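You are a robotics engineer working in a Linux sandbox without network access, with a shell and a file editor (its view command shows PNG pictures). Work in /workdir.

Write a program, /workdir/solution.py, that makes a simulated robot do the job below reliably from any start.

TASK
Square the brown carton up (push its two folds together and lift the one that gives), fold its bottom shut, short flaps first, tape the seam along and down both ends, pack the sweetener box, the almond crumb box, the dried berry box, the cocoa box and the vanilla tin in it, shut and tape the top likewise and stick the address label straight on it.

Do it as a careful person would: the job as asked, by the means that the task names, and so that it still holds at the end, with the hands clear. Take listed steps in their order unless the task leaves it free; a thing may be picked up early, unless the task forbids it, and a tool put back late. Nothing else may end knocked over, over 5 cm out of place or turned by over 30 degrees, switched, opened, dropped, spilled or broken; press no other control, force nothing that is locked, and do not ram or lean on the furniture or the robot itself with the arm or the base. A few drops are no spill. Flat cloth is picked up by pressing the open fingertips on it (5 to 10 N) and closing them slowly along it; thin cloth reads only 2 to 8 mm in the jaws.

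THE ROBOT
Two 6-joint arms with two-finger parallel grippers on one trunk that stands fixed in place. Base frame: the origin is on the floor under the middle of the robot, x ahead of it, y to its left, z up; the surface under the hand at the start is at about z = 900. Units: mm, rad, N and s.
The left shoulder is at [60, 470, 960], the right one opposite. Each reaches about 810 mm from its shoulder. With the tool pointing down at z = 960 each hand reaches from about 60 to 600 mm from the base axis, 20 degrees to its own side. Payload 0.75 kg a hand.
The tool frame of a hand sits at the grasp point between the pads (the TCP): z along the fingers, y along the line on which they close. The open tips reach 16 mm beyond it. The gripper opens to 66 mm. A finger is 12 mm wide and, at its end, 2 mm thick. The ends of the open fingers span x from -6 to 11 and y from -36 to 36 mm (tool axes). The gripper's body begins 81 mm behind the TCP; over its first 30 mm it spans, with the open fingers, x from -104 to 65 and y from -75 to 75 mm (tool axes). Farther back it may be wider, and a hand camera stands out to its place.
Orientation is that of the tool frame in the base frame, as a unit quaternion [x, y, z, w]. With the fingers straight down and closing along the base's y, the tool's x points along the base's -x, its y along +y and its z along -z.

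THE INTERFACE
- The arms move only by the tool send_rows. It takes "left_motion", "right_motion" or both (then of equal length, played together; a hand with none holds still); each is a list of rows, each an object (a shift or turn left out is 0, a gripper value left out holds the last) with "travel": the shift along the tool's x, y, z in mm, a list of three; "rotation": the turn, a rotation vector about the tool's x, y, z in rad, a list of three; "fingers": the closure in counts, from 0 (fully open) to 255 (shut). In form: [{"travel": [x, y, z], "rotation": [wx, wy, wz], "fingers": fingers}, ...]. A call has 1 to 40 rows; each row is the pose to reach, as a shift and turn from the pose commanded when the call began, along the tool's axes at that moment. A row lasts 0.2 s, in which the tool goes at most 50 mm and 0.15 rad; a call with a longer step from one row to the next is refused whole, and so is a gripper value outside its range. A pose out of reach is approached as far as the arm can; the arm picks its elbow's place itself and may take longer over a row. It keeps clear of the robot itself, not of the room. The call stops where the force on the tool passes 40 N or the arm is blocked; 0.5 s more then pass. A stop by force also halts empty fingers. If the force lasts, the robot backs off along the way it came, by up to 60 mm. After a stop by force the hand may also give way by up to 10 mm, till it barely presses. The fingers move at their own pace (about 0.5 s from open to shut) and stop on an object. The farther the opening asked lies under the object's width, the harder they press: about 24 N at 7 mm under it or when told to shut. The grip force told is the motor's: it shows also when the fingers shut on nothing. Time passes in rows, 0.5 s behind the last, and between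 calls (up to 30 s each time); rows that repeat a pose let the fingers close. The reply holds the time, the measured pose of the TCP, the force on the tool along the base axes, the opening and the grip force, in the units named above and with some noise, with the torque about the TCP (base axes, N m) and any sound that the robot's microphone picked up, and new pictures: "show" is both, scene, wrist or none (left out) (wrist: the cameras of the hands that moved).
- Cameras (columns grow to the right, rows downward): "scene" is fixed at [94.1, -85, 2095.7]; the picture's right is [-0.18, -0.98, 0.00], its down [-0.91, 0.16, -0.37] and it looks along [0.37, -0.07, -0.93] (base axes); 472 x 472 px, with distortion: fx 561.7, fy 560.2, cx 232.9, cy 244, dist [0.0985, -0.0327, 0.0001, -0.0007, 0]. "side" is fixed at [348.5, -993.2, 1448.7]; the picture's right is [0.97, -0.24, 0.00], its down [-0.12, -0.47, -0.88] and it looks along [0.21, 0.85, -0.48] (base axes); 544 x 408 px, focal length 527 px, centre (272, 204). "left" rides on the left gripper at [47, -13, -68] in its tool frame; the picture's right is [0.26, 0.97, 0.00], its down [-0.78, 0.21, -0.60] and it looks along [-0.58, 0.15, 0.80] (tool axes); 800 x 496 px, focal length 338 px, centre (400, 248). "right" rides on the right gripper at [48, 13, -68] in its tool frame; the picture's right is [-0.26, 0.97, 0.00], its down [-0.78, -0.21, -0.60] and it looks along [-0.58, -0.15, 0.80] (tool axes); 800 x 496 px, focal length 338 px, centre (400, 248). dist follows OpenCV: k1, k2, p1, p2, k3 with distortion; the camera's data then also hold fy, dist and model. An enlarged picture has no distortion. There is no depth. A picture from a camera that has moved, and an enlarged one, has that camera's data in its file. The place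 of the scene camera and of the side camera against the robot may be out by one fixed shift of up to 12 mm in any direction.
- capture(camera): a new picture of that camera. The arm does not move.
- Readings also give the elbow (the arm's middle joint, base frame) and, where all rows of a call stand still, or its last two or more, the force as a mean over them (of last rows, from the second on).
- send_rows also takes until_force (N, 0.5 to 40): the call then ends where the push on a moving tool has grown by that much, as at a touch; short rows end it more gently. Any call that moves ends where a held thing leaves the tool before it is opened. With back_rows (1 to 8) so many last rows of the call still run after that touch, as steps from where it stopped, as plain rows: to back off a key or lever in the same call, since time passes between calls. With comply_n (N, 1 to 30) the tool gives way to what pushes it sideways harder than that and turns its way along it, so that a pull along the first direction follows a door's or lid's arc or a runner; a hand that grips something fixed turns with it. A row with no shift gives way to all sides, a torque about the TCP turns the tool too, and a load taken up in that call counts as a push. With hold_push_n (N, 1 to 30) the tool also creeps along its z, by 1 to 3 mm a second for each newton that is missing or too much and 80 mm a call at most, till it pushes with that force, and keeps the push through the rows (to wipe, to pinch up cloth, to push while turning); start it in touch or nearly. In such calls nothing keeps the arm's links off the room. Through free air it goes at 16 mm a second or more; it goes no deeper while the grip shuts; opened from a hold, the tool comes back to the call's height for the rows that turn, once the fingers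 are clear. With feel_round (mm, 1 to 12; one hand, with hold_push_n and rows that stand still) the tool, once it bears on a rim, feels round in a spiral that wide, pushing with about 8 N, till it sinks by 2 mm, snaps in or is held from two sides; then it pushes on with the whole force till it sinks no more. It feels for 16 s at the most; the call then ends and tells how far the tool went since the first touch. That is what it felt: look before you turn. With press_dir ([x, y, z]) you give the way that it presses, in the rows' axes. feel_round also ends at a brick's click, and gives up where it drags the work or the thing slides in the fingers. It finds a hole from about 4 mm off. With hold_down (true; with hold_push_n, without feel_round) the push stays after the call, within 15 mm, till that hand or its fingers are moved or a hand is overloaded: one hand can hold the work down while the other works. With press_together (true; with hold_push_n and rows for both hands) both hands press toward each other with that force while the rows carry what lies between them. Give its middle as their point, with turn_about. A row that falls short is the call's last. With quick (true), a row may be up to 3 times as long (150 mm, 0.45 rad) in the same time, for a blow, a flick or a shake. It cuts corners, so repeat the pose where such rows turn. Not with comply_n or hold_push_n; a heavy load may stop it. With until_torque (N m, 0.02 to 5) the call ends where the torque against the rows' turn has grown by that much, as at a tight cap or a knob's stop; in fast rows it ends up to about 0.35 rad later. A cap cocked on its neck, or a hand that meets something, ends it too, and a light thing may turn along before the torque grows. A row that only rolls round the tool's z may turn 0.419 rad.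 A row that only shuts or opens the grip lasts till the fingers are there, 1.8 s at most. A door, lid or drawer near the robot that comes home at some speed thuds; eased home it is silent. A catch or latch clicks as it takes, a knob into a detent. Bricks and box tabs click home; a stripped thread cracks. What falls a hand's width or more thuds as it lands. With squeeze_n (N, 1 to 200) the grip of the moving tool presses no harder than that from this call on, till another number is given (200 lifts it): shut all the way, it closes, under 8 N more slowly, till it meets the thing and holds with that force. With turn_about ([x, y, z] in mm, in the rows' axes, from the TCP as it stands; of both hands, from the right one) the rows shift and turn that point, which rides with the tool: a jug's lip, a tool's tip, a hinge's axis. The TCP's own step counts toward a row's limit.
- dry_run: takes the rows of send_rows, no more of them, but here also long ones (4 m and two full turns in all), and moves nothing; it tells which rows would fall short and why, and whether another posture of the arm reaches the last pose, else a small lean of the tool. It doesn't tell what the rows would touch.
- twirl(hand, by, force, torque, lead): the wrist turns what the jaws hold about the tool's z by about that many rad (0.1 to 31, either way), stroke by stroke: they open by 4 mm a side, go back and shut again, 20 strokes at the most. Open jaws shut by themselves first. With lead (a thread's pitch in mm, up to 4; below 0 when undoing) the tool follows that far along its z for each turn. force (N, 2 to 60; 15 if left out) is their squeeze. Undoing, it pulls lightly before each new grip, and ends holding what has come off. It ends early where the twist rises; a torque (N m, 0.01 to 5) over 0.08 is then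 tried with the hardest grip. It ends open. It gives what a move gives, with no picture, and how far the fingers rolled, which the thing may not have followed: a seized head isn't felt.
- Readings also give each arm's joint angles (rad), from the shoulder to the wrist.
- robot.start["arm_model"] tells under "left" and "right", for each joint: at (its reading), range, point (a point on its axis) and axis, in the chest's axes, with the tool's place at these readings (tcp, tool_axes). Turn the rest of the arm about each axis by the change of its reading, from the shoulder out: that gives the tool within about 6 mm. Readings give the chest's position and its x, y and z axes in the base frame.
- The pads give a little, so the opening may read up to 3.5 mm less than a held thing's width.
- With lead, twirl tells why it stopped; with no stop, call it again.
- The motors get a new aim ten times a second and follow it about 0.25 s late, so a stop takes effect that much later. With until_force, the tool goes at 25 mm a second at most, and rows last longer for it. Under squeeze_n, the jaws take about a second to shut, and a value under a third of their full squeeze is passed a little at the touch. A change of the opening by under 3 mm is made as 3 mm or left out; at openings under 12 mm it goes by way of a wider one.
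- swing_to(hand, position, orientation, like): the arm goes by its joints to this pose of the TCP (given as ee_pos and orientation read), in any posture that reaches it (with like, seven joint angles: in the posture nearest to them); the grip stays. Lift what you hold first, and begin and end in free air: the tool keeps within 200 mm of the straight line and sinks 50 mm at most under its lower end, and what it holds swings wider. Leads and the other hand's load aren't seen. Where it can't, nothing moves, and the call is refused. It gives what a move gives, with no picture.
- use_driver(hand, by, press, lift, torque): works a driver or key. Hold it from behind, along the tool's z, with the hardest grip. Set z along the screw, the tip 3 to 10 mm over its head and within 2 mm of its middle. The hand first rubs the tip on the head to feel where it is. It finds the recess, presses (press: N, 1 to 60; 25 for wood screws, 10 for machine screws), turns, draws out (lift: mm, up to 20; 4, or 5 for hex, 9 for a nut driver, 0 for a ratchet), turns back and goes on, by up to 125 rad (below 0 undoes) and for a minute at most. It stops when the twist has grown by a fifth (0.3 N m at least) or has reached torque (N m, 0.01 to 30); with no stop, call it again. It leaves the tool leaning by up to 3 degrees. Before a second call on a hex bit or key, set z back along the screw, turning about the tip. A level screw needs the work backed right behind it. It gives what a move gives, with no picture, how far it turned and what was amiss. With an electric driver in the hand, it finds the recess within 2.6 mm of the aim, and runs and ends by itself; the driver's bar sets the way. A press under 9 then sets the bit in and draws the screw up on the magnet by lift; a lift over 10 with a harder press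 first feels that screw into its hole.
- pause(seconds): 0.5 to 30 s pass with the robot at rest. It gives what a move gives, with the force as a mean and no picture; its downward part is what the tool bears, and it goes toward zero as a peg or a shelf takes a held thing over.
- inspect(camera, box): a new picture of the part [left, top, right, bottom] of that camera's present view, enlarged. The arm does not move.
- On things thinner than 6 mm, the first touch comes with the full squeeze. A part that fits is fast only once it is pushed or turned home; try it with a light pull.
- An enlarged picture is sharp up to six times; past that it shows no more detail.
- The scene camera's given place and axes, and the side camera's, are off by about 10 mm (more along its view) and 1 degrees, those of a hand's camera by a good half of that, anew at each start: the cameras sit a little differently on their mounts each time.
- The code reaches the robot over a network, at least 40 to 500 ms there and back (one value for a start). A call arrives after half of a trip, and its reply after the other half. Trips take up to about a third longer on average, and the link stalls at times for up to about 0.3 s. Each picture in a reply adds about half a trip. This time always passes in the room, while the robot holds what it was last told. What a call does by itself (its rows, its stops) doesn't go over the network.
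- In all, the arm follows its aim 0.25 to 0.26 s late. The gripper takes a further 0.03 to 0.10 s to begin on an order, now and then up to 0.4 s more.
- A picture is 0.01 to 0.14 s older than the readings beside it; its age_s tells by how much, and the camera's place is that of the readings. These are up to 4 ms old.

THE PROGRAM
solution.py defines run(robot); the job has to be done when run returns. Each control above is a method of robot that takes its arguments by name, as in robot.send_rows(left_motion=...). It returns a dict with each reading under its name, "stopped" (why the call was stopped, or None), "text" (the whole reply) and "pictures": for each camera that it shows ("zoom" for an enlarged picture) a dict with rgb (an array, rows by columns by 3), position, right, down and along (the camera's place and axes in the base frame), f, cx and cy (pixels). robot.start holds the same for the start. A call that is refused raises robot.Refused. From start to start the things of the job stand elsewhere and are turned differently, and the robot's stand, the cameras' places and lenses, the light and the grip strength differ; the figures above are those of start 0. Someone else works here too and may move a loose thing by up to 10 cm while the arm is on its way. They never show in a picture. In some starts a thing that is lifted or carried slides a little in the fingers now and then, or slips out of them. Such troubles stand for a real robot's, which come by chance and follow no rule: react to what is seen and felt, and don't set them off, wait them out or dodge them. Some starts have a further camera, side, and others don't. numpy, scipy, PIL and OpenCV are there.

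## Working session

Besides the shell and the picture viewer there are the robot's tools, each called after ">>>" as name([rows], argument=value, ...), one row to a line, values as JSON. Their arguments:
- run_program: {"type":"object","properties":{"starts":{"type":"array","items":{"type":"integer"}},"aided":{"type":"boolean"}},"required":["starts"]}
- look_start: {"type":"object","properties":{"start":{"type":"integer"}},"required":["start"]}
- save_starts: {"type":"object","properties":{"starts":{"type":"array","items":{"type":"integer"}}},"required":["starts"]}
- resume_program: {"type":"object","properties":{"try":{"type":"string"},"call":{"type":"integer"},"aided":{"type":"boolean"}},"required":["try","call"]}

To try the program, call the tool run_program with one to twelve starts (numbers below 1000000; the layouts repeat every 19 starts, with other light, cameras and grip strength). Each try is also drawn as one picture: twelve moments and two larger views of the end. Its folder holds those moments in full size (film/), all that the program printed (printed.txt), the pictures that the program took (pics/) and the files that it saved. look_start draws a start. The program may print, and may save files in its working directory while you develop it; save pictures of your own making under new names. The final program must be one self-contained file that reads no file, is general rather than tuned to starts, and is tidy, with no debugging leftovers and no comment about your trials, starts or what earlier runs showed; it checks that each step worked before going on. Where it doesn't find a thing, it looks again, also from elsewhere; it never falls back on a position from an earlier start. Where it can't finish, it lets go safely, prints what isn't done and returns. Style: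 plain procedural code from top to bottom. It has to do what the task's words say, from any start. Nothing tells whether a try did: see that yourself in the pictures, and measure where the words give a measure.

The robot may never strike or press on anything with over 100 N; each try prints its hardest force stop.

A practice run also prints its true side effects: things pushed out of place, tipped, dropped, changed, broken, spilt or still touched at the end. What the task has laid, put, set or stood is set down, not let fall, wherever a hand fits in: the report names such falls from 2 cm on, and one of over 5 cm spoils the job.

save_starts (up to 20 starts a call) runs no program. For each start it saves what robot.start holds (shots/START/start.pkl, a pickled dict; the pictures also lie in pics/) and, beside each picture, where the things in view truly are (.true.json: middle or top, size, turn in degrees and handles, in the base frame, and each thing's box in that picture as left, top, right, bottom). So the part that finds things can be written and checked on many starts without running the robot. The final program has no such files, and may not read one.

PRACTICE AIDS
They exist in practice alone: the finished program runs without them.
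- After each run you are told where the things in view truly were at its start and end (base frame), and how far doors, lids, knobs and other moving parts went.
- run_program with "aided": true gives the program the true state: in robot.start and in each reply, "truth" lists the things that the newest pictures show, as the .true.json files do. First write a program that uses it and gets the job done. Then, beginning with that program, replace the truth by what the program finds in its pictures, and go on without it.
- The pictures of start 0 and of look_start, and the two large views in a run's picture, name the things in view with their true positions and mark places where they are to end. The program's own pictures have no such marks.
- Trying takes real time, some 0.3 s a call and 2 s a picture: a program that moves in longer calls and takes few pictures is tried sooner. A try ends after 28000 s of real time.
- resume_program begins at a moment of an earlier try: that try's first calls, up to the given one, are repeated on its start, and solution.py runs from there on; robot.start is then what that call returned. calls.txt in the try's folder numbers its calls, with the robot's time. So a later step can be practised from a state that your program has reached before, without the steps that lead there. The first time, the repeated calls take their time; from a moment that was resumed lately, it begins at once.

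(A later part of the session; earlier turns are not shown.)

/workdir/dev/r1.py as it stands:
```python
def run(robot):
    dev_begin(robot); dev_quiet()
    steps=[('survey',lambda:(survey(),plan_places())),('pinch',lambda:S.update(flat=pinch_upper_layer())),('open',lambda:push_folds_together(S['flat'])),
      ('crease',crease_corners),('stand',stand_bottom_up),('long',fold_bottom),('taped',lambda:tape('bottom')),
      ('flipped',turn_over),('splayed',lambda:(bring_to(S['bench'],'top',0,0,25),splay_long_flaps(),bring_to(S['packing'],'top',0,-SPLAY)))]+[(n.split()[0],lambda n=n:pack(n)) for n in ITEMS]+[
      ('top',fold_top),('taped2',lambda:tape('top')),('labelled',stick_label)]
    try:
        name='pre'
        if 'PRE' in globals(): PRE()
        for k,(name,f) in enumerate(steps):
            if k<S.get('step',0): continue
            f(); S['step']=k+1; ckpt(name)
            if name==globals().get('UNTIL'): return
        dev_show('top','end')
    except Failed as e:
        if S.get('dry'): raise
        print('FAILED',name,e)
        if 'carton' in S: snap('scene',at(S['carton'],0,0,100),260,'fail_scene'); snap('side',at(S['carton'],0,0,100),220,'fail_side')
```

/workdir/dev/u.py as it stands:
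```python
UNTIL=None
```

```bash
cd /workdir; wc -l src/*.py dev/truth.py dev/devlib.py dev/r1.py dev/mk.py dev/u.py dev/c9.py dev/k2.py; cat src/a_base.py
```

```text
   432 src/a_base.py
    71 src/b_world.py
   183 src/c1_pictures.py
   212 src/c2_finding.py
   535 src/d_steps.py
   267 src/e_tape.py
   211 src/f_pack.py
    58 src/g_label.py
    94 dev/truth.py
    64 dev/devlib.py
    18 dev/r1.py
    10 dev/mk.py
     1 dev/u.py
    24 dev/c9.py
    28 dev/k2.py
  2208 total
"""Makes up the brown carton, packs it, tapes it and labels it.

Units are mm, degrees and seconds; joint angles are in rad.
A frame is (origin, axes). The carton's frame has its origin on the table under the
carton's middle, and the axes: across (away from the robot), along (to the left), up.
A hand's pose is (point between the fingertips, tool axes[, opening of the jaws[, force that it exerts]]).
"""
import itertools
import re

import cv2
import numpy as np
from scipy.optimize import least_squares
from scipy.spatial.transform import Rotation

S = {}  # the robot, its last readings and what is known of the scene


class Failed(Exception):
    """A step could not be done."""


# ---------------------------------------------------------------- geometry

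def vec(*a):
    return np.array(a if len(a) > 1 else a[0], float)


X, Y, UP = np.eye(3)
norm = np.linalg.norm


def unit(v):
    return v / norm(v)


def sin(deg):
    return np.sin(np.radians(deg))


def cos(deg):
    return np.cos(np.radians(deg))


def rx(deg):
    c, s = cos(deg), sin(deg)
    return vec([1, 0, 0], [0, c, -s], [0, s, c])


def ry(deg):
    c, s = cos(deg), sin(deg)
    return vec([c, 0, s], [0, 1, 0], [-s, 0, c])


def rz(deg):
    c, s = cos(deg), sin(deg)
    return vec([c, -s, 0], [s, c, 0], [0, 0, 1])


def rot(v):
    return Rotation.from_rotvec(v).as_matrix()


def rotvec(R):
    return Rotation.from_matrix(R).as_rotvec()


def heading(v):
    return np.degrees(np.arctan2(v[1], v[0]))


def wrap(deg, period=360):
    return (deg + period / 2) % period - period / 2


def aim(azimuth, dip, roll=0):
    """Tool axes for fingers that point that way; at roll 0 the jaws close level."""
    return rz(azimuth) @ ry(90 + dip) @ rz(roll)


def at(frame, *local):
    return frame[0] + frame[1] @ vec(*local)


def local(frame, p):
    return (p - frame[0]) @ frame[1]


# ---------------------------------------------------------------- the arms

SHOULDER = {'left': vec(60, 470, 960), 'right': vec(60, -470, 960)}
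MIRROR = {'left': -1, 'right': 1}
UPPER_ARM, FOREARM, HAND, ELBOW_OFFSET = 305.94, 300.0, 216.0, 0.1974
TIP = 16.0       # fingertips beyond the TCP
REACH = 596.0    # shoulder to wrist
OPEN = 66.0
Q_LOW = vec(-3.02, -1.78, 0.06, -3.02, 0.03, -3.02)
Q_HIGH = vec(3.02, 1.19, 3.07, 3.02, 2.17, 3.02)
FRICTION = vec(.0045, .008, .008, .0024, .003, .005)  # how far each joint trails its command
STIFFNESS = vec(75, 180, 180, 68, 45, 23) * 1000      # N mm a rad
NO_FORCE = np.zeros(3)
EMPTY = {'lever': np.zeros(3), 'weight': 0, 'centre': np.zeros(3)}  # where a hand presses, and its load


def forward(hand, q):
    """Fingertips, tool axes, elbow and wrist for six joint angles."""
    d, m = np.degrees(q), MIRROR[hand]
    base = rz(m * d[0])
    fore = base @ ry(d[1] + d[2])
    R = fore @ rz(m * d[3]) @ ry(d[4]) @ rz(m * d[5])
    elbow = SHOULDER[hand] + base @ ry(np.degrees(q[1] + ELBOW_OFFSET))[:, 2] * UPPER_ARM
    wrist = elbow + fore[:, 2] * FOREARM
    return wrist + R[:, 2] * HAND, R, elbow, wrist


def inverse(hand, p, R):
    """Joint angles for a pose, or None."""
    d, m = p - R[:, 2] * HAND - SHOULDER[hand], MIRROR[hand]
    far = norm(d)
    if not 60 < far < UPPER_ARM + FOREARM - 1:
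        return None
    turn, lean = np.arctan2(d[1], d[0]), np.arccos(d[2] / far)
    a = np.arccos((UPPER_ARM**2 + far**2 - FOREARM**2) / (2 * UPPER_ARM * far))
    b = np.arccos((FOREARM**2 + far**2 - UPPER_ARM**2) / (2 * FOREARM * far))
    M = (rz(np.degrees(turn)) @ ry(np.degrees(lean + b))).T @ R
    q = vec(m * turn, lean - a - ELBOW_OFFSET, a + b + ELBOW_OFFSET,
            m * np.arctan2(M[1, 2], M[0, 2]), np.arccos(np.clip(M[2, 2], -1, 1)),
            m * np.arctan2(M[2, 1], -M[2, 0]))
    return q if (q > Q_LOW).all() and (q < Q_HIGH).all() else None


def stretch(hand, p, R):
    return norm(p - R[:, 2] * HAND - SHOULDER[hand])


def reachable(hand, p, R, *_):
    return stretch(hand, p, R) <= REACH and inverse(hand, p, R) is not None


def within_reach(hand, p, R):
    """The tool axes, leaned about the fingertips as far as the arm's length demands."""
    if stretch(hand, p, R) <= REACH:
        return R
    d = p - SHOULDER[hand]
    allowed = np.arccos(np.clip((d @ d + HAND**2 - REACH**2) / (2 * HAND * norm(d)), -1, 1))
    return rot(unit(np.cross(R[:, 2], d)) * (np.arccos(R[:, 2] @ unit(d)) - allowed)) @ R


def sag(hand, q):
    """How far the joints give under the arm's own weight."""
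    _, R, elbow, wrist = forward(hand, q)
    out = vec(np.cos(q[0]), MIRROR[hand] * np.sin(q[0]), 0)
    upper, fore = (elbow - SHOULDER[hand]) @ out / 300, (wrist - elbow) @ out / 300
    tool, moment = R[:, 2] @ out, np.cross(UP, R[:, 2])
    pitch_axis = R @ rz(-MIRROR[hand] * np.degrees(q[5]))[:, 1]
    return vec(0, .0164 * upper + .0097 * fore + .0047 * tool, .011 * fore - .002 * tool,
               .015 * MIRROR[hand] * moment @ unit(wrist - elbow), .005 * moment @ pitch_axis, 0)


def give(hand, q, force, lever):
    """How far the joints give when a point of the tool exerts a force."""
    def point(angles):
        tip, R = forward(hand, angles)[:2]
        return tip + R @ lever

    if not force.any():
        return 0
    return vec([(point(q + step) - point(q)) @ force for step in np.eye(6) * 1e-4]) / 1e-4 / STIFFNESS


# ---------------------------------------------------------------- clearance

def hand_points(hand, opening):
    """Points on the hand's surface (x, y, z from the fingertips, radius) in tool axes."""
    points = []
    for side in (-1, 1):
        for back in (0, 12, 24, 36, 52, 68):
            wide, thick = 6 + .34 * back, 2 + .36 * back
            points += [(x, side * (opening / 2 + y), -back, 0)
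                       for x in (-wide, 0, wide) for y in (0, thick)]
    points += [(x, y, z, 0) for x in (-22, 22) for y in range(-75, 76, 15) for z in (-94, -124)]
    points += [(x, y, z, 0) for x in (-104, -80, -55) for y in (-22, 0, 22) for z in (-114, -156)]
    points += [(55, 15 * MIRROR[hand], -92, 16), (35, 15 * MIRROR[hand], -102, 8)]
    return vec(points + [(0, 0, z, 35) for z in (-151, -181, -216)])


def block(centre, axes, size):
    return vec(centre), axes, vec(size) / 2


def distance(points, thing):
    centre, axes, half = thing
    d = np.abs((points[:, :3] - centre) @ axes) - half
    return (norm(np.maximum(d, 0), axis=1) + np.minimum(d.max(1), 0) - points[:, 3]).min()


def clearance(hand, p, R, opening, things):
    """The least distance between the hand in that pose and some blocks."""
    points = hand_points(hand, opening)
    points[:, :3] = p + points[:, :3] @ R.T
    return min((distance(points, t) for t in things), default=99.)


# ---------------------------------------------------------------- motion

def note(reply):
    """Keeps the readings of a reply, and what was heard."""
    S['calls'] += 1  #D
    S['read'].update(reply)
    S['heard'] += [word.strip() for word in (reply.get('heard') or '').split(',') if word]
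    dev_note(reply)  #D
    return reply


def where(hand):
    R = Rotation.from_quat(S['read'][hand + '_orientation']).as_matrix()
    return vec(S['read'][hand + '_ee_pos']) + R[:, 2] * TIP, R


def width(hand):
    return S['read'][hand + '_grip_width']


def goal(hand):
    return S[hand]['goal']


def lag(hand):
    """From where the fingertips, or the point of the tool that they hold, are told to be to where they are."""
    return where(hand)[0] - goal(hand)[0] + (where(hand)[1] - goal(hand)[1]) @ S[hand]['lever']


def restart_arm(hand):
    """Takes a free arm's state from its readings."""
    q = np.delete(vec(S['read'][hand + '_joint angles']), 2)
    arm = S.setdefault(hand, {'goal': (None, None, width(hand)), **EMPTY})
    arm.update(goal=(*where(hand), arm['goal'][2], NO_FORCE), sent=forward(hand, q - sag(hand, q))[:2],
               q=q, slack=np.zeros(6), trim=np.zeros(6))


def in_full(pose, last):
    """A pose with the last opening and with no force, unless it gives them."""
    return (*pose, *(last[2], NO_FORCE)[len(pose) - 2:])


def between(a, b, t):
    """The pose at the share t of the way from a to b."""
    return (a[0] + (b[0] - a[0]) * t, a[1] @ rot(rotvec(a[1].T @ b[1]) * t),
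            *(u + (v - u) * t for u, v in zip(a[2:], b[2:])))


def rows_needed(a, b, speed, spin):
    turn = np.degrees(norm(rotvec(a[1].T @ b[1])))
    harder = norm(b[3] - a[3]) if len(a) > 3 else 0
    return max(1, int(np.ceil(max(norm(b[0] - a[0]) / speed, turn / spin, harder / 1.5) - 1e-6)))


def commands(hand, path, keep_trim):
    """What to tell the arm so that it follows the path despite sag, friction and the force that it exerts."""
    arm, out = dict(S[hand]), []
    for pose in path:
        p, R, opening, force = in_full(pose, arm['goal'])
        if not keep_trim:
            moved = norm(p - arm['goal'][0]) / 200 + norm(rotvec(R.T @ arm['goal'][1]))
            arm['trim'] = arm['trim'] * np.exp(-moved)
        R = within_reach(hand, p, R)
        aimed = p + arm['trim'][:3]
        q = inverse(hand, aimed, within_reach(hand, aimed, rot(arm['trim'][3:]) @ R))
        if q is None or np.abs(q - arm['q']).max() > 1.2:
            dev_reach(hand, p, R, q, arm['q'])  #D
            raise Failed(f'the {hand} hand cannot reach {p.round()}')
        arm['slack'] = np.clip(arm['slack'] + 2 * (q - arm['q']) / FRICTION, -1, 1)
        arm['q'], arm['goal'] = q, (p, R, opening, force)
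        told = (q - sag(hand, q) + FRICTION * arm['slack'] + give(hand, q, force, arm['lever'])
                + give(hand, q, arm['weight'] * UP, arm['centre']))
        out.append((*forward(hand, told)[:2], opening))
    return out, arm


def row(start, pose):
    tcp, tcp0 = pose[0] - pose[1][:, 2] * TIP, start[0] - start[1][:, 2] * TIP
    return {'travel': ((tcp - tcp0) @ start[1]).tolist(),
            'rotation': rotvec(start[1].T @ pose[1]).tolist(),
            'fingers': int(round(255 * (1 - np.clip(pose[2] / OPEN, 0, 1))))}


def play(paths, keep_trim=False, stops=3):
    """Runs equally long lists of poses, one for each moving hand. It goes on after so many stops."""
    planned = {h: commands(h, path, keep_trim) for h, path in paths.items()}
    dev_path(paths)  #D
    poses, places = {h: [(*S[h]['sent'], planned[h][0][0][2])] for h in paths}, []
    for place, step in enumerate(zip(*(planned[h][0] for h in paths))):
        n = max(rows_needed(poses[h][-1], pose, 46, 8.4) for h, pose in zip(paths, step))
        places += [place] * n
        for h, pose in zip(paths, step):
            last = poses[h][-1]
            poses[h] += [between(last, pose, k / n) for k in range(1, n + 1)]
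    done, size = 0, int(np.ceil(len(places) / np.ceil(len(places) / 40)))
    while done < len(places):
        end = min(len(places), done + size)
        for h in paths:
            for k in range(done + 1, end + 1):
                if norm(rotvec(poses[h][done][1].T @ poses[h][k][1])) > 2.8:
                    end = min(end, k - 1)
        motion = {h + '_motion': [row(poses[h][done], pose) for pose in poses[h][done + 1:end + 1]]
                  for h in paths}
        for h in paths:
            S[h] = {**planned[h][1], 'sent': poses[h][end][:2]}
        reply = note(S['robot'].send_rows(**motion))
        if reply.get('stopped'):
            found = re.search(r'row (\d+)', reply['stopped'])
            place = places[min(done + int(found[1]), end) - 1 if found else done]
            return go_on({h: path[place:] for h, path in paths.items()}, reply['stopped'], keep_trim, stops)
        if 'out of reach' in reply['text']:
            for h in paths:
                restart_arm(h)
            raise Failed('a pose was out of reach')
        done = end


def go_on(rest, why, keep_trim, stops):
    """Plays the rest of a motion after a stop, at which both hands' commands fell back to their readings."""
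    length = len(next(iter(rest.values())))
    paths = {h: rest.get(h, [goal(h)] * length) for h in SHOULDER}
    for h in SHOULDER:
        trim = S[h]['trim']
        restart_arm(h)
        S[h].update(sent=where(h), trim=trim)
    slipped = 'left the tool' in why
    if not (slipped or stops):
        raise Failed('the arm was stopped')
    for h in SHOULDER:
        poses = [goal(h)] + [in_full(pose, goal(h)) for pose in paths[h]]
        paths[h] = [between(a, b, (k + 1) / n) for a, b, n in zip(poses, poses[1:], [5, 3, 2] + [1] * length)
                    for k in range(n)]
    play(paths, keep_trim, stops - (not slipped))


def move(speed=30, spin=7, keep_trim=False, **ways):
    """Moves hands together through a pose or a list of poses, at mm and degrees a row."""
    ways = {h: way if isinstance(way, list) else [way] for h, way in ways.items()}
    paths, last = {h: [] for h in ways}, {h: goal(h) for h in ways}
    for i in range(max(map(len, ways.values()))):
        to = {h: in_full(way[min(i, len(way) - 1)], last[h]) for h, way in ways.items()}
        n = max(rows_needed(last[h], to[h], speed, spin) for h in ways)
        for h in ways:
            paths[h] += [between(last[h], to[h], k / n) for k in range(1, n + 1)]
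        last = to
    play(paths, keep_trim)


def together(steps):
    """Each hand's list of poses, from steps that give a pose for each hand."""
    steps = list(steps)
    return {h: [step[h] for step in steps] for h in steps[0]}


def shifted(hand, offset):
    return goal(hand)[0] + offset, *goal(hand)[1:3]


def above(hand, pose, rise):
    """A pose that much higher, and nearer to the shoulder where the arm would be at full stretch."""
    p, R = pose[0] + rise * UP, pose[1]
    inward = unit((SHOULDER[hand] - p) * (1, 1, 0))
    while stretch(hand, p, R) > max(REACH - rise / 4, 560):
        p = p + 2 * inward
    return p, R, *pose[2:3]


def lift_off(hand, rise, speed=18):
    """Takes the pressure off a hand, where it is, and raises it."""
    pose = where(hand)[0], *goal(hand)[1:3]
    move(speed=speed, **{hand: [above(hand, pose, up) for up in (4, 16, rise)]})


def jaws(hand, opening):
    """Opens or shuts the jaws and gives the width that they come to."""
    p, R, _, force = goal(hand)
    play({hand: [(p, R, opening, force)]}, True)
    return width(hand)


def wait(seconds):
    note(S['robot'].pause(seconds=seconds))


def settle(*hands, within=1.2):
    """Trims the commands until free hands are where they are told to be."""
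    for _ in range(3):
        off = [h for h in hands if within < norm(lag(h)) < 25 + norm(S[h]['lever']) / 10]
        if not off:
            return
        for h in off:
            error = np.concatenate([where(h)[0] - goal(h)[0], rotvec(where(h)[1] @ goal(h)[1].T)])
            S[h]['trim'] = S[h]['trim'] - 0.8 * error
        play({h: [goal(h)] for h in off}, True)


def lower_until_stopped(hand, most, step=5):
    """Lowers a hand until it stays behind its command, and gives its fingertips' height."""
    for _ in range(int(np.ceil(most / step))):
        move(speed=step, keep_trim=True, **{hand: shifted(hand, -step * UP)})
        if lag(hand)[2] > 4.5:
            return where(hand)[0][2]
    raise Failed(f'the {hand} hand met nothing below it')


def press_down(hand, newtons):
    """Presses on what is just under the fingertips, and gives their height."""
    for _ in range(3):
        p, R, opening, force = goal(hand)
        move(speed=6, keep_trim=True, **{hand: (p + UP * lag(hand)[2] * force.any(), R, opening, -newtons * UP)})
        if abs(lag(hand)[2]) < 4:
            break
    return where(hand)[0][2]


def joint_path(hand, pose):
    """Poses on the way to one far off, with the joints turning evenly."""
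    p, R, opening, _ = in_full(pose, goal(hand))
    q0, q1 = S[hand]['q'], inverse(hand, p, within_reach(hand, p, R))
    if q1 is None:
        dev_reach(hand, p, R, q1, q0)  #D
        raise Failed(f'the {hand} hand cannot reach {p.round()}')
    n = int(np.abs(q1 - q0).max() / 0.15) + 2
    return [(*forward(hand, q0 + (q1 - q0) * k / n)[:2], opening) for k in range(1, n + 1)]


def swing(speed=44, **poses):
    """Brings hands to far poses through free air."""
    move(speed=speed, spin=8.2, **{h: joint_path(h, pose) for h, pose in poses.items()})
```

```bash
cd /workdir; cat src/b_world.py; cat dev/truth.py; cat dev/r1.py dev/mk.py dev/u.py
```

```text
# ---------------------------------------------------------------- the things

TABLE = 900.0
WALL, FLAP, CARD = 96.0, 72.0, 3.0
LONG_WALL, SHORT_WALL = 210.0, 145.0    # from fold to fold
HALF_LENGTH, HALF_WIDTH = 107.0, 74.0   # from the carton's middle to the middle of its walls
LID = {'bottom': 171.0, 'top': 101.0}   # height of that end of the carton while it is up
LONG_HINGE, SHORT_HINGE = -1.5, -5.5    # the hinges' heights against that
FLOOR = 7.0
SIDES = 'far', 'left end', 'near', 'right end'
FLAT_REACH = WALL / 2 + FLAP            # from the flat carton's middle line to its flaps' edges
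FLAT_HALF = (LONG_WALL + SHORT_WALL) / 2

# Length, width and height of each item, and its place in the carton (across, along).
ITEMS = {'sweetener box': (vec(85, 48, 36), (31, -50)),
         'almond crumb box': (vec(85, 48, 36), (31, 50)),
         'dried berry box': (vec(62, 42, 34), (-36, -63)),
         'cocoa box': (vec(62, 42, 34), (-36, 63)),
         'vanilla tin': (vec(43, 43, 40), (-36, 0))}
BOARD = vec(300, 320, 14)
LABEL = vec(114, 76)
LABEL_HEIGHT = 89.0

# The tape gun's frame: x from the handle to the roller, z along the roller.
ROLL, ROLL_RADIUS = vec(37, 9, 0), 54.0
ROLLER, ROLLER_RADIUS = vec(141.5, -50.4, 0), 12.0
HANDLE = vec(-38, -18.6, -14)
GUN_HEIGHT, GUN_WEIGHT = 29.0, 2.7
GUN_GIVE = 0.008   # degrees by which it turns in the fingers for each N mm


def flat_frame(x, y, azimuth, z=TABLE):
    return vec(x, y, z), rz(azimuth)


def standing(frame, size, *offset):
    """A block that stands on a frame's origin, or at an offset from it."""
    return block(at(frame, *(offset or (0, 0, 0))) + UP * size[2] / 2, frame[1], size)


def on_flap(half, hinge, angle, radius, outside=0):
    """Distance from the carton's middle, and height, of a point of a flap bent inward."""
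    return (half - radius * sin(angle) + outside * cos(angle),
            hinge + radius * cos(angle) + outside * sin(angle))


def carton_blocks(frame, end, angles, shear=0):
    """The carton's walls, and its upper flaps at their angles, in the order of SIDES."""
    walls, flaps = [], []
    for k, angle in enumerate(angles):
        half, length, hinge = ((HALF_WIDTH, HALF_LENGTH, LONG_HINGE), (HALF_LENGTH, HALF_WIDTH, SHORT_HINGE))[k % 2]
        axes, top = frame[1] @ rz(90 * k + shear * (k % 2)), LID[end] + hinge
        foot = frame[0] + half * frame[1] @ rz(90 * k + shear * (1 - k % 2))[:, 0]
        out, up = on_flap(0, top, angle, FLAP / 2)
        walls.append(standing((foot, axes), (CARD, 2 * length, top)))
        flaps.append(block(at((foot, axes), out, 0, up), axes @ ry(-angle), (CARD, 2 * length - 5, FLAP)))
    return walls + flaps


def surroundings(but=None):
    """The table, the things behind the board and the things of the job beside the carton, as blocks."""
    behind = vec(S['board'][0][0] + BOARD[0] / 2 + 25, 0, TABLE), ry(30)
    return [block((S['edge'] + 500, 0, TABLE - 50), np.eye(3), (1000, 3000, 100)),
            block(at(behind, 50, 0, 150), behind[1], (100, 3000, 400)),
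            standing(S['board'], BOARD),
            standing(S['label'], (120, 118, LABEL_HEIGHT), 26, 0, -LABEL_HEIGHT),
            block(S['label'][0], S['label'][1], (*LABEL, 4)),
            standing(S['gun'], (307, 125, 2 * GUN_HEIGHT), 0, 0, -GUN_HEIGHT),
            *(standing(S[name], size) for name, (size, _) in ITEMS.items() if name != but and name in S)]


# ---- perception by the true state (development)
def T(name): return S['truth'].get(name) or S['truth'].get('brown carton '+name)
def dev_keep(tag,P=None,rad=200,cam='scene',**more):
    "saves a picture with the truth and the readings, for offline work on the vision"
    if S.get('dry'): return
    if P is None: p=note(S['robot'].capture(camera=cam))['pictures'][cam]
    else:
        c=S['dcams'][cam]; d=P-vec(c['position']); z=d@vec(c['along']); h,w=c['shape']
        u=vec(c['cx']+c['f']*(d@vec(c['right']))/z,c['cy']+c['f']*(d@vec(c['down']))/z); s=min(h/2,rad*c['f']/z)
        u=np.clip(u,[s,s],[w-s,h-s])
        p=note(S['robot'].inspect(camera=cam,box=[int(max(0,u[0]-s)),int(max(0,u[1]-s)),int(min(w,u[0]+s)),int(min(h,u[1]+s))]))['pictures']['zoom']
    p=dict(p); p['rgb']=cv2.imencode('.png',p['rgb'])[1]
    pickle.dump(dict(pic=p,now=S['now'],truth=S['truth'],hands={h:where(h) for h in SHOULDER},goals={h:goal(h) for h in SHOULDER},
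        state={k:v for k,v in S.items() if k in ITEMS or k in('carton','board','label','gun','bench','packing')},**more),open(f"v_{S['calls']:03d}_{tag}.pkl",'wb'))
def dev_calibration():
    t=T('brown carton'); f=flat_frame(*t['centre'][:2],t['yaw']+90); cam=vec(S['dcams']['scene']['position']) if 'dcams' in S else vec(300,0,2100)
    spots=[at(f,20,5,8),at(f,20,-150,8),at(S['board'],10,-50,14)]
    dev_keep('all'); dev_keep('board',at(S['board'],0,0,40),230); dev_keep('gun',S['gun'][0],200); dev_keep('label',S['label'][0],130)
    for k,g in enumerate(spots): dev_keep('bg%d'%k,g,110,spot=k)
    for h,R,todo in(('right',aim(0,15,-90),((1,230),(1,75),(0,75),(0,230),(2,170))),('left',aim(-75,20,-90),((2,260),(2,170),(0,140)))):
        for k,z in todo:
            g=spots[k]; p=g+(cam-g)*z/(cam-g)[2]
            if not reachable(h,p,R): print('   no calibration pose',h,k,z); continue
            swing(**{h:(p,R,0)}); dev_keep('tip',g,110,spot=k,hand=h)
        park(h)
def dev_fresh():
    if not S.get('dry'): wait(0.5)
def dev_noise(f,mm=2.0,deg=1.0):
    g=np.random.default_rng(S['calls']); return f[0]+vec(*g.normal(0,mm,2),0),rz(g.normal(0,deg))@f[1]
def dev_item(name):
    t=T(name); return flat_frame(*t['centre'][:2],wrap(t['yaw']+90,180),t['centre'][2]-ITEMS[name][0][2]/2)
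def survey():
    park('left','right')
    if not T('red tape gun') and not S.get('dry'):
        swing(right=(vec(380,-600,1100),aim(0,70))); note(S['robot'].capture(camera='right')); park('right')
    for n in ITEMS: S[n]=dev_item(n)
    s=S['sweetener box']; S['board']=(at(s,-90,45,-14),s[1])
    S['edge']=330 if s[0][0]>590 else 280; S['label']=see_label(0); S['gun']=see_gun(0); dev_calibration()
def see_label(keep=1):
    if keep: dev_keep('label',S['label'][0],130)
    t=T('address label'); return flat_frame(*t['centre'][:2],t['yaw']+90,TABLE+LABEL_HEIGHT)
def see_gun(keep=1):
    if keep: dev_keep('gun',S['gun'][0],200)
    t=T('red tape gun'); return flat_frame(*t['centre'][:2],t['yaw'],TABLE+GUN_HEIGHT)
def see_item(name):
    if S.get('dry'): return S[name]
    dev_keep('item',S[name][0],140,name=name)
    return dev_noise(dev_item(name))
def see_flat(expected=None):
    if S.get('dry') and expected: return expected
    t=T('brown carton'); f=flat_frame(*t['centre'][:2],t['yaw']+90)
    dev_keep('flat',at(f,0,-72,0),270)
    return dev_noise((at(f,0,105,0),f[1]))
def see_carton(end,*angles):
    if S.get('dry'): return S['carton']
    dev_keep('carton',at(S['carton'],0,0,100),210,end=end,angles=angles)
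    f=true_frame(); print('    carton',f[0][:2],'psi %.1f'%heading(f[1][:,0])); cart()
    return dev_noise(f)
def dev_gun_true():
    t=T('red tape gun'); c,h=vec(t['centre']),vec(t['handles'][0])
    G=where('right')[1]@GRIP.T; want=unit(c-h); have=unit(G@vec(93.5,18.5,0))
    G=rot(np.cross(have,want))@G
    if abs(G[2,1])>.4: G=rot(want*(G[2,2]-cos(t['tilt']))/(np.cross(G[:,2],want)[2]))@G
    return c,G
def dev_roller(step=None):
    if S.get('dry'): return
    o=''
    if 'red tape gun' in S['now']:
        c,G=dev_gun_true(); f=true_frame(); o='true %s yaw %.0f'%(local(f,c+G@ROLLER).round(),wrap(heading(-G[:,2])-heading(f[1][:,0])))
        o+=' lean %.0f moved %s %.0f'%(np.degrees(np.arctan2(*((G[:,0]@f[1])[1:]*(1,-1)))),local(S['carton'],f[0])[:2].round(),wrap(heading(f[1][:,0])-heading(S['carton'][1][:,0])))
    fl='' and ' '.join('%.0f'%t['now'] for n,t in sorted(S['now'].items()) if 'flap' in n and n.split()[2] in('front','back') and t['now']>30)
    print('  ',S['calls'],[round(float(a)) if np.ndim(a)==0 else vec(a).round().astype(int).tolist() for a in step],'lag',(lag('right')@S['carton'][1]).round(),o,'w',width('right'))
def see_held_gun(gun):
    if S.get('dry'): return gun
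    dev_keep('roller',at(gun,70,-10,0),190,gun=gun); c,G=dev_gun_true()
    ray=unit(c+G@ROLLER-vec(S['dcams']['scene']['position'])); return c-ray*(ray@(c+G@ROLLER-at(gun,*ROLLER))),G
def label_is_off():
    return S.get('dry') or norm(vec(T('address label')['centre'])-S['label'][0])>30
def dev_show(end,tag):
    if S.get('dry'): return
    c=see_carton(end); snap('side',at(c,0,0,LID[end]-30),150,end+'_'+tag+'_side')
    swing(left=(at(c,0,200,LID[end]+30),c[1]@aim(-90,30),OPEN)); snap('left',None,0,end+'_'+tag+'_left'); park('left')
def dev_wrist(hand,tag):
    dev_keep('wrist',cam=hand,hand=hand,name=tag)
def see_bare_seam(end):
    if S.get('dry'): return [],90
    S['on ends']={-1:3,1:3}
    require(min(T(w+' '+end+' flap')['now'] for w in('front','back'))>80,'not taped')
    return [],90
def see_flap(end,hand):
    if S.get('dry'):
        k='dryflap'+end+hand; S[k]=S.get(k,-1)+1
        return {'topleft':[-40,42,42,52],'topright':[-35,52]}.get(end+hand,[0,52])[S[k]]
    S['carton']=see_carton(end,90,52); return T(('front ' if (hand=='right')==(end=='bottom') else 'back ')+end+' flap')['now']
def run(robot):
    dev_begin(robot); dev_quiet()
    steps=[('survey',lambda:(survey(),plan_places())),('pinch',lambda:S.update(flat=pinch_upper_layer())),('open',lambda:push_folds_together(S['flat'])),
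      ('crease',crease_corners),('stand',stand_bottom_up),('long',fold_bottom),('taped',lambda:tape('bottom')),
      ('flipped',turn_over),('splayed',lambda:(bring_to(S['bench'],'top',0,0,25),splay_long_flaps(),bring_to(S['packing'],'top',0,-SPLAY)))]+[(n.split()[0],lambda n=n:pack(n)) for n in ITEMS]+[
      ('top',fold_top),('taped2',lambda:tape('top')),('labelled',stick_label)]
    try:
        name='pre'
        if 'PRE' in globals(): PRE()
        for k,(name,f) in enumerate(steps):
            if k<S.get('step',0): continue
            f(); S['step']=k+1; ckpt(name)
            if name==globals().get('UNTIL'): return
        dev_show('top','end')
    except Failed as e:
        if S.get('dry'): raise
        print('FAILED',name,e)
        if 'carton' in S: snap('scene',at(S['carton'],0,0,100),260,'fail_scene'); snap('side',at(S['carton'],0,0,100),220,'fail_side')
#!/usr/bin/env python3
"mk.py [run:ckpt ...] runner.py -> solution.py (src/a_base, vision given by $V, steps, devlib, runner)"
import sys,os,pickle,base64,zlib,glob
a=sys.argv[1:]; sts=[]
while ':' in a[0]:
    run,ck=a.pop(0).split(':'); d=sorted(glob.glob(f'/workdir/runs/{run}')+glob.glob(f'/workdir/runs/{run}_*'))[0]
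    st=pickle.load(open(f'{d}/ck_{ck}.pkl','rb')); print(d.split('/')[-1],'call',st['calls']); sts.append(st)
pre='import pickle,base64,zlib\nSTATES=pickle.loads(zlib.decompress(base64.b64decode(%r)))\n'%base64.b64encode(zlib.compress(pickle.dumps(sts))).decode()
fs=['src/a_base.py','src/b_world.py']+os.environ.get('V','dev/truth.py').split()+sorted(f[9:] for f in glob.glob('/workdir/src/[d-y]_*.py'))+['dev/devlib.py']+['dev/'+f for f in a]
open('/workdir/solution.py','w').write(pre+''.join(open('/workdir/'+f).read()+'\n' for f in fs))
UNTIL=None
```

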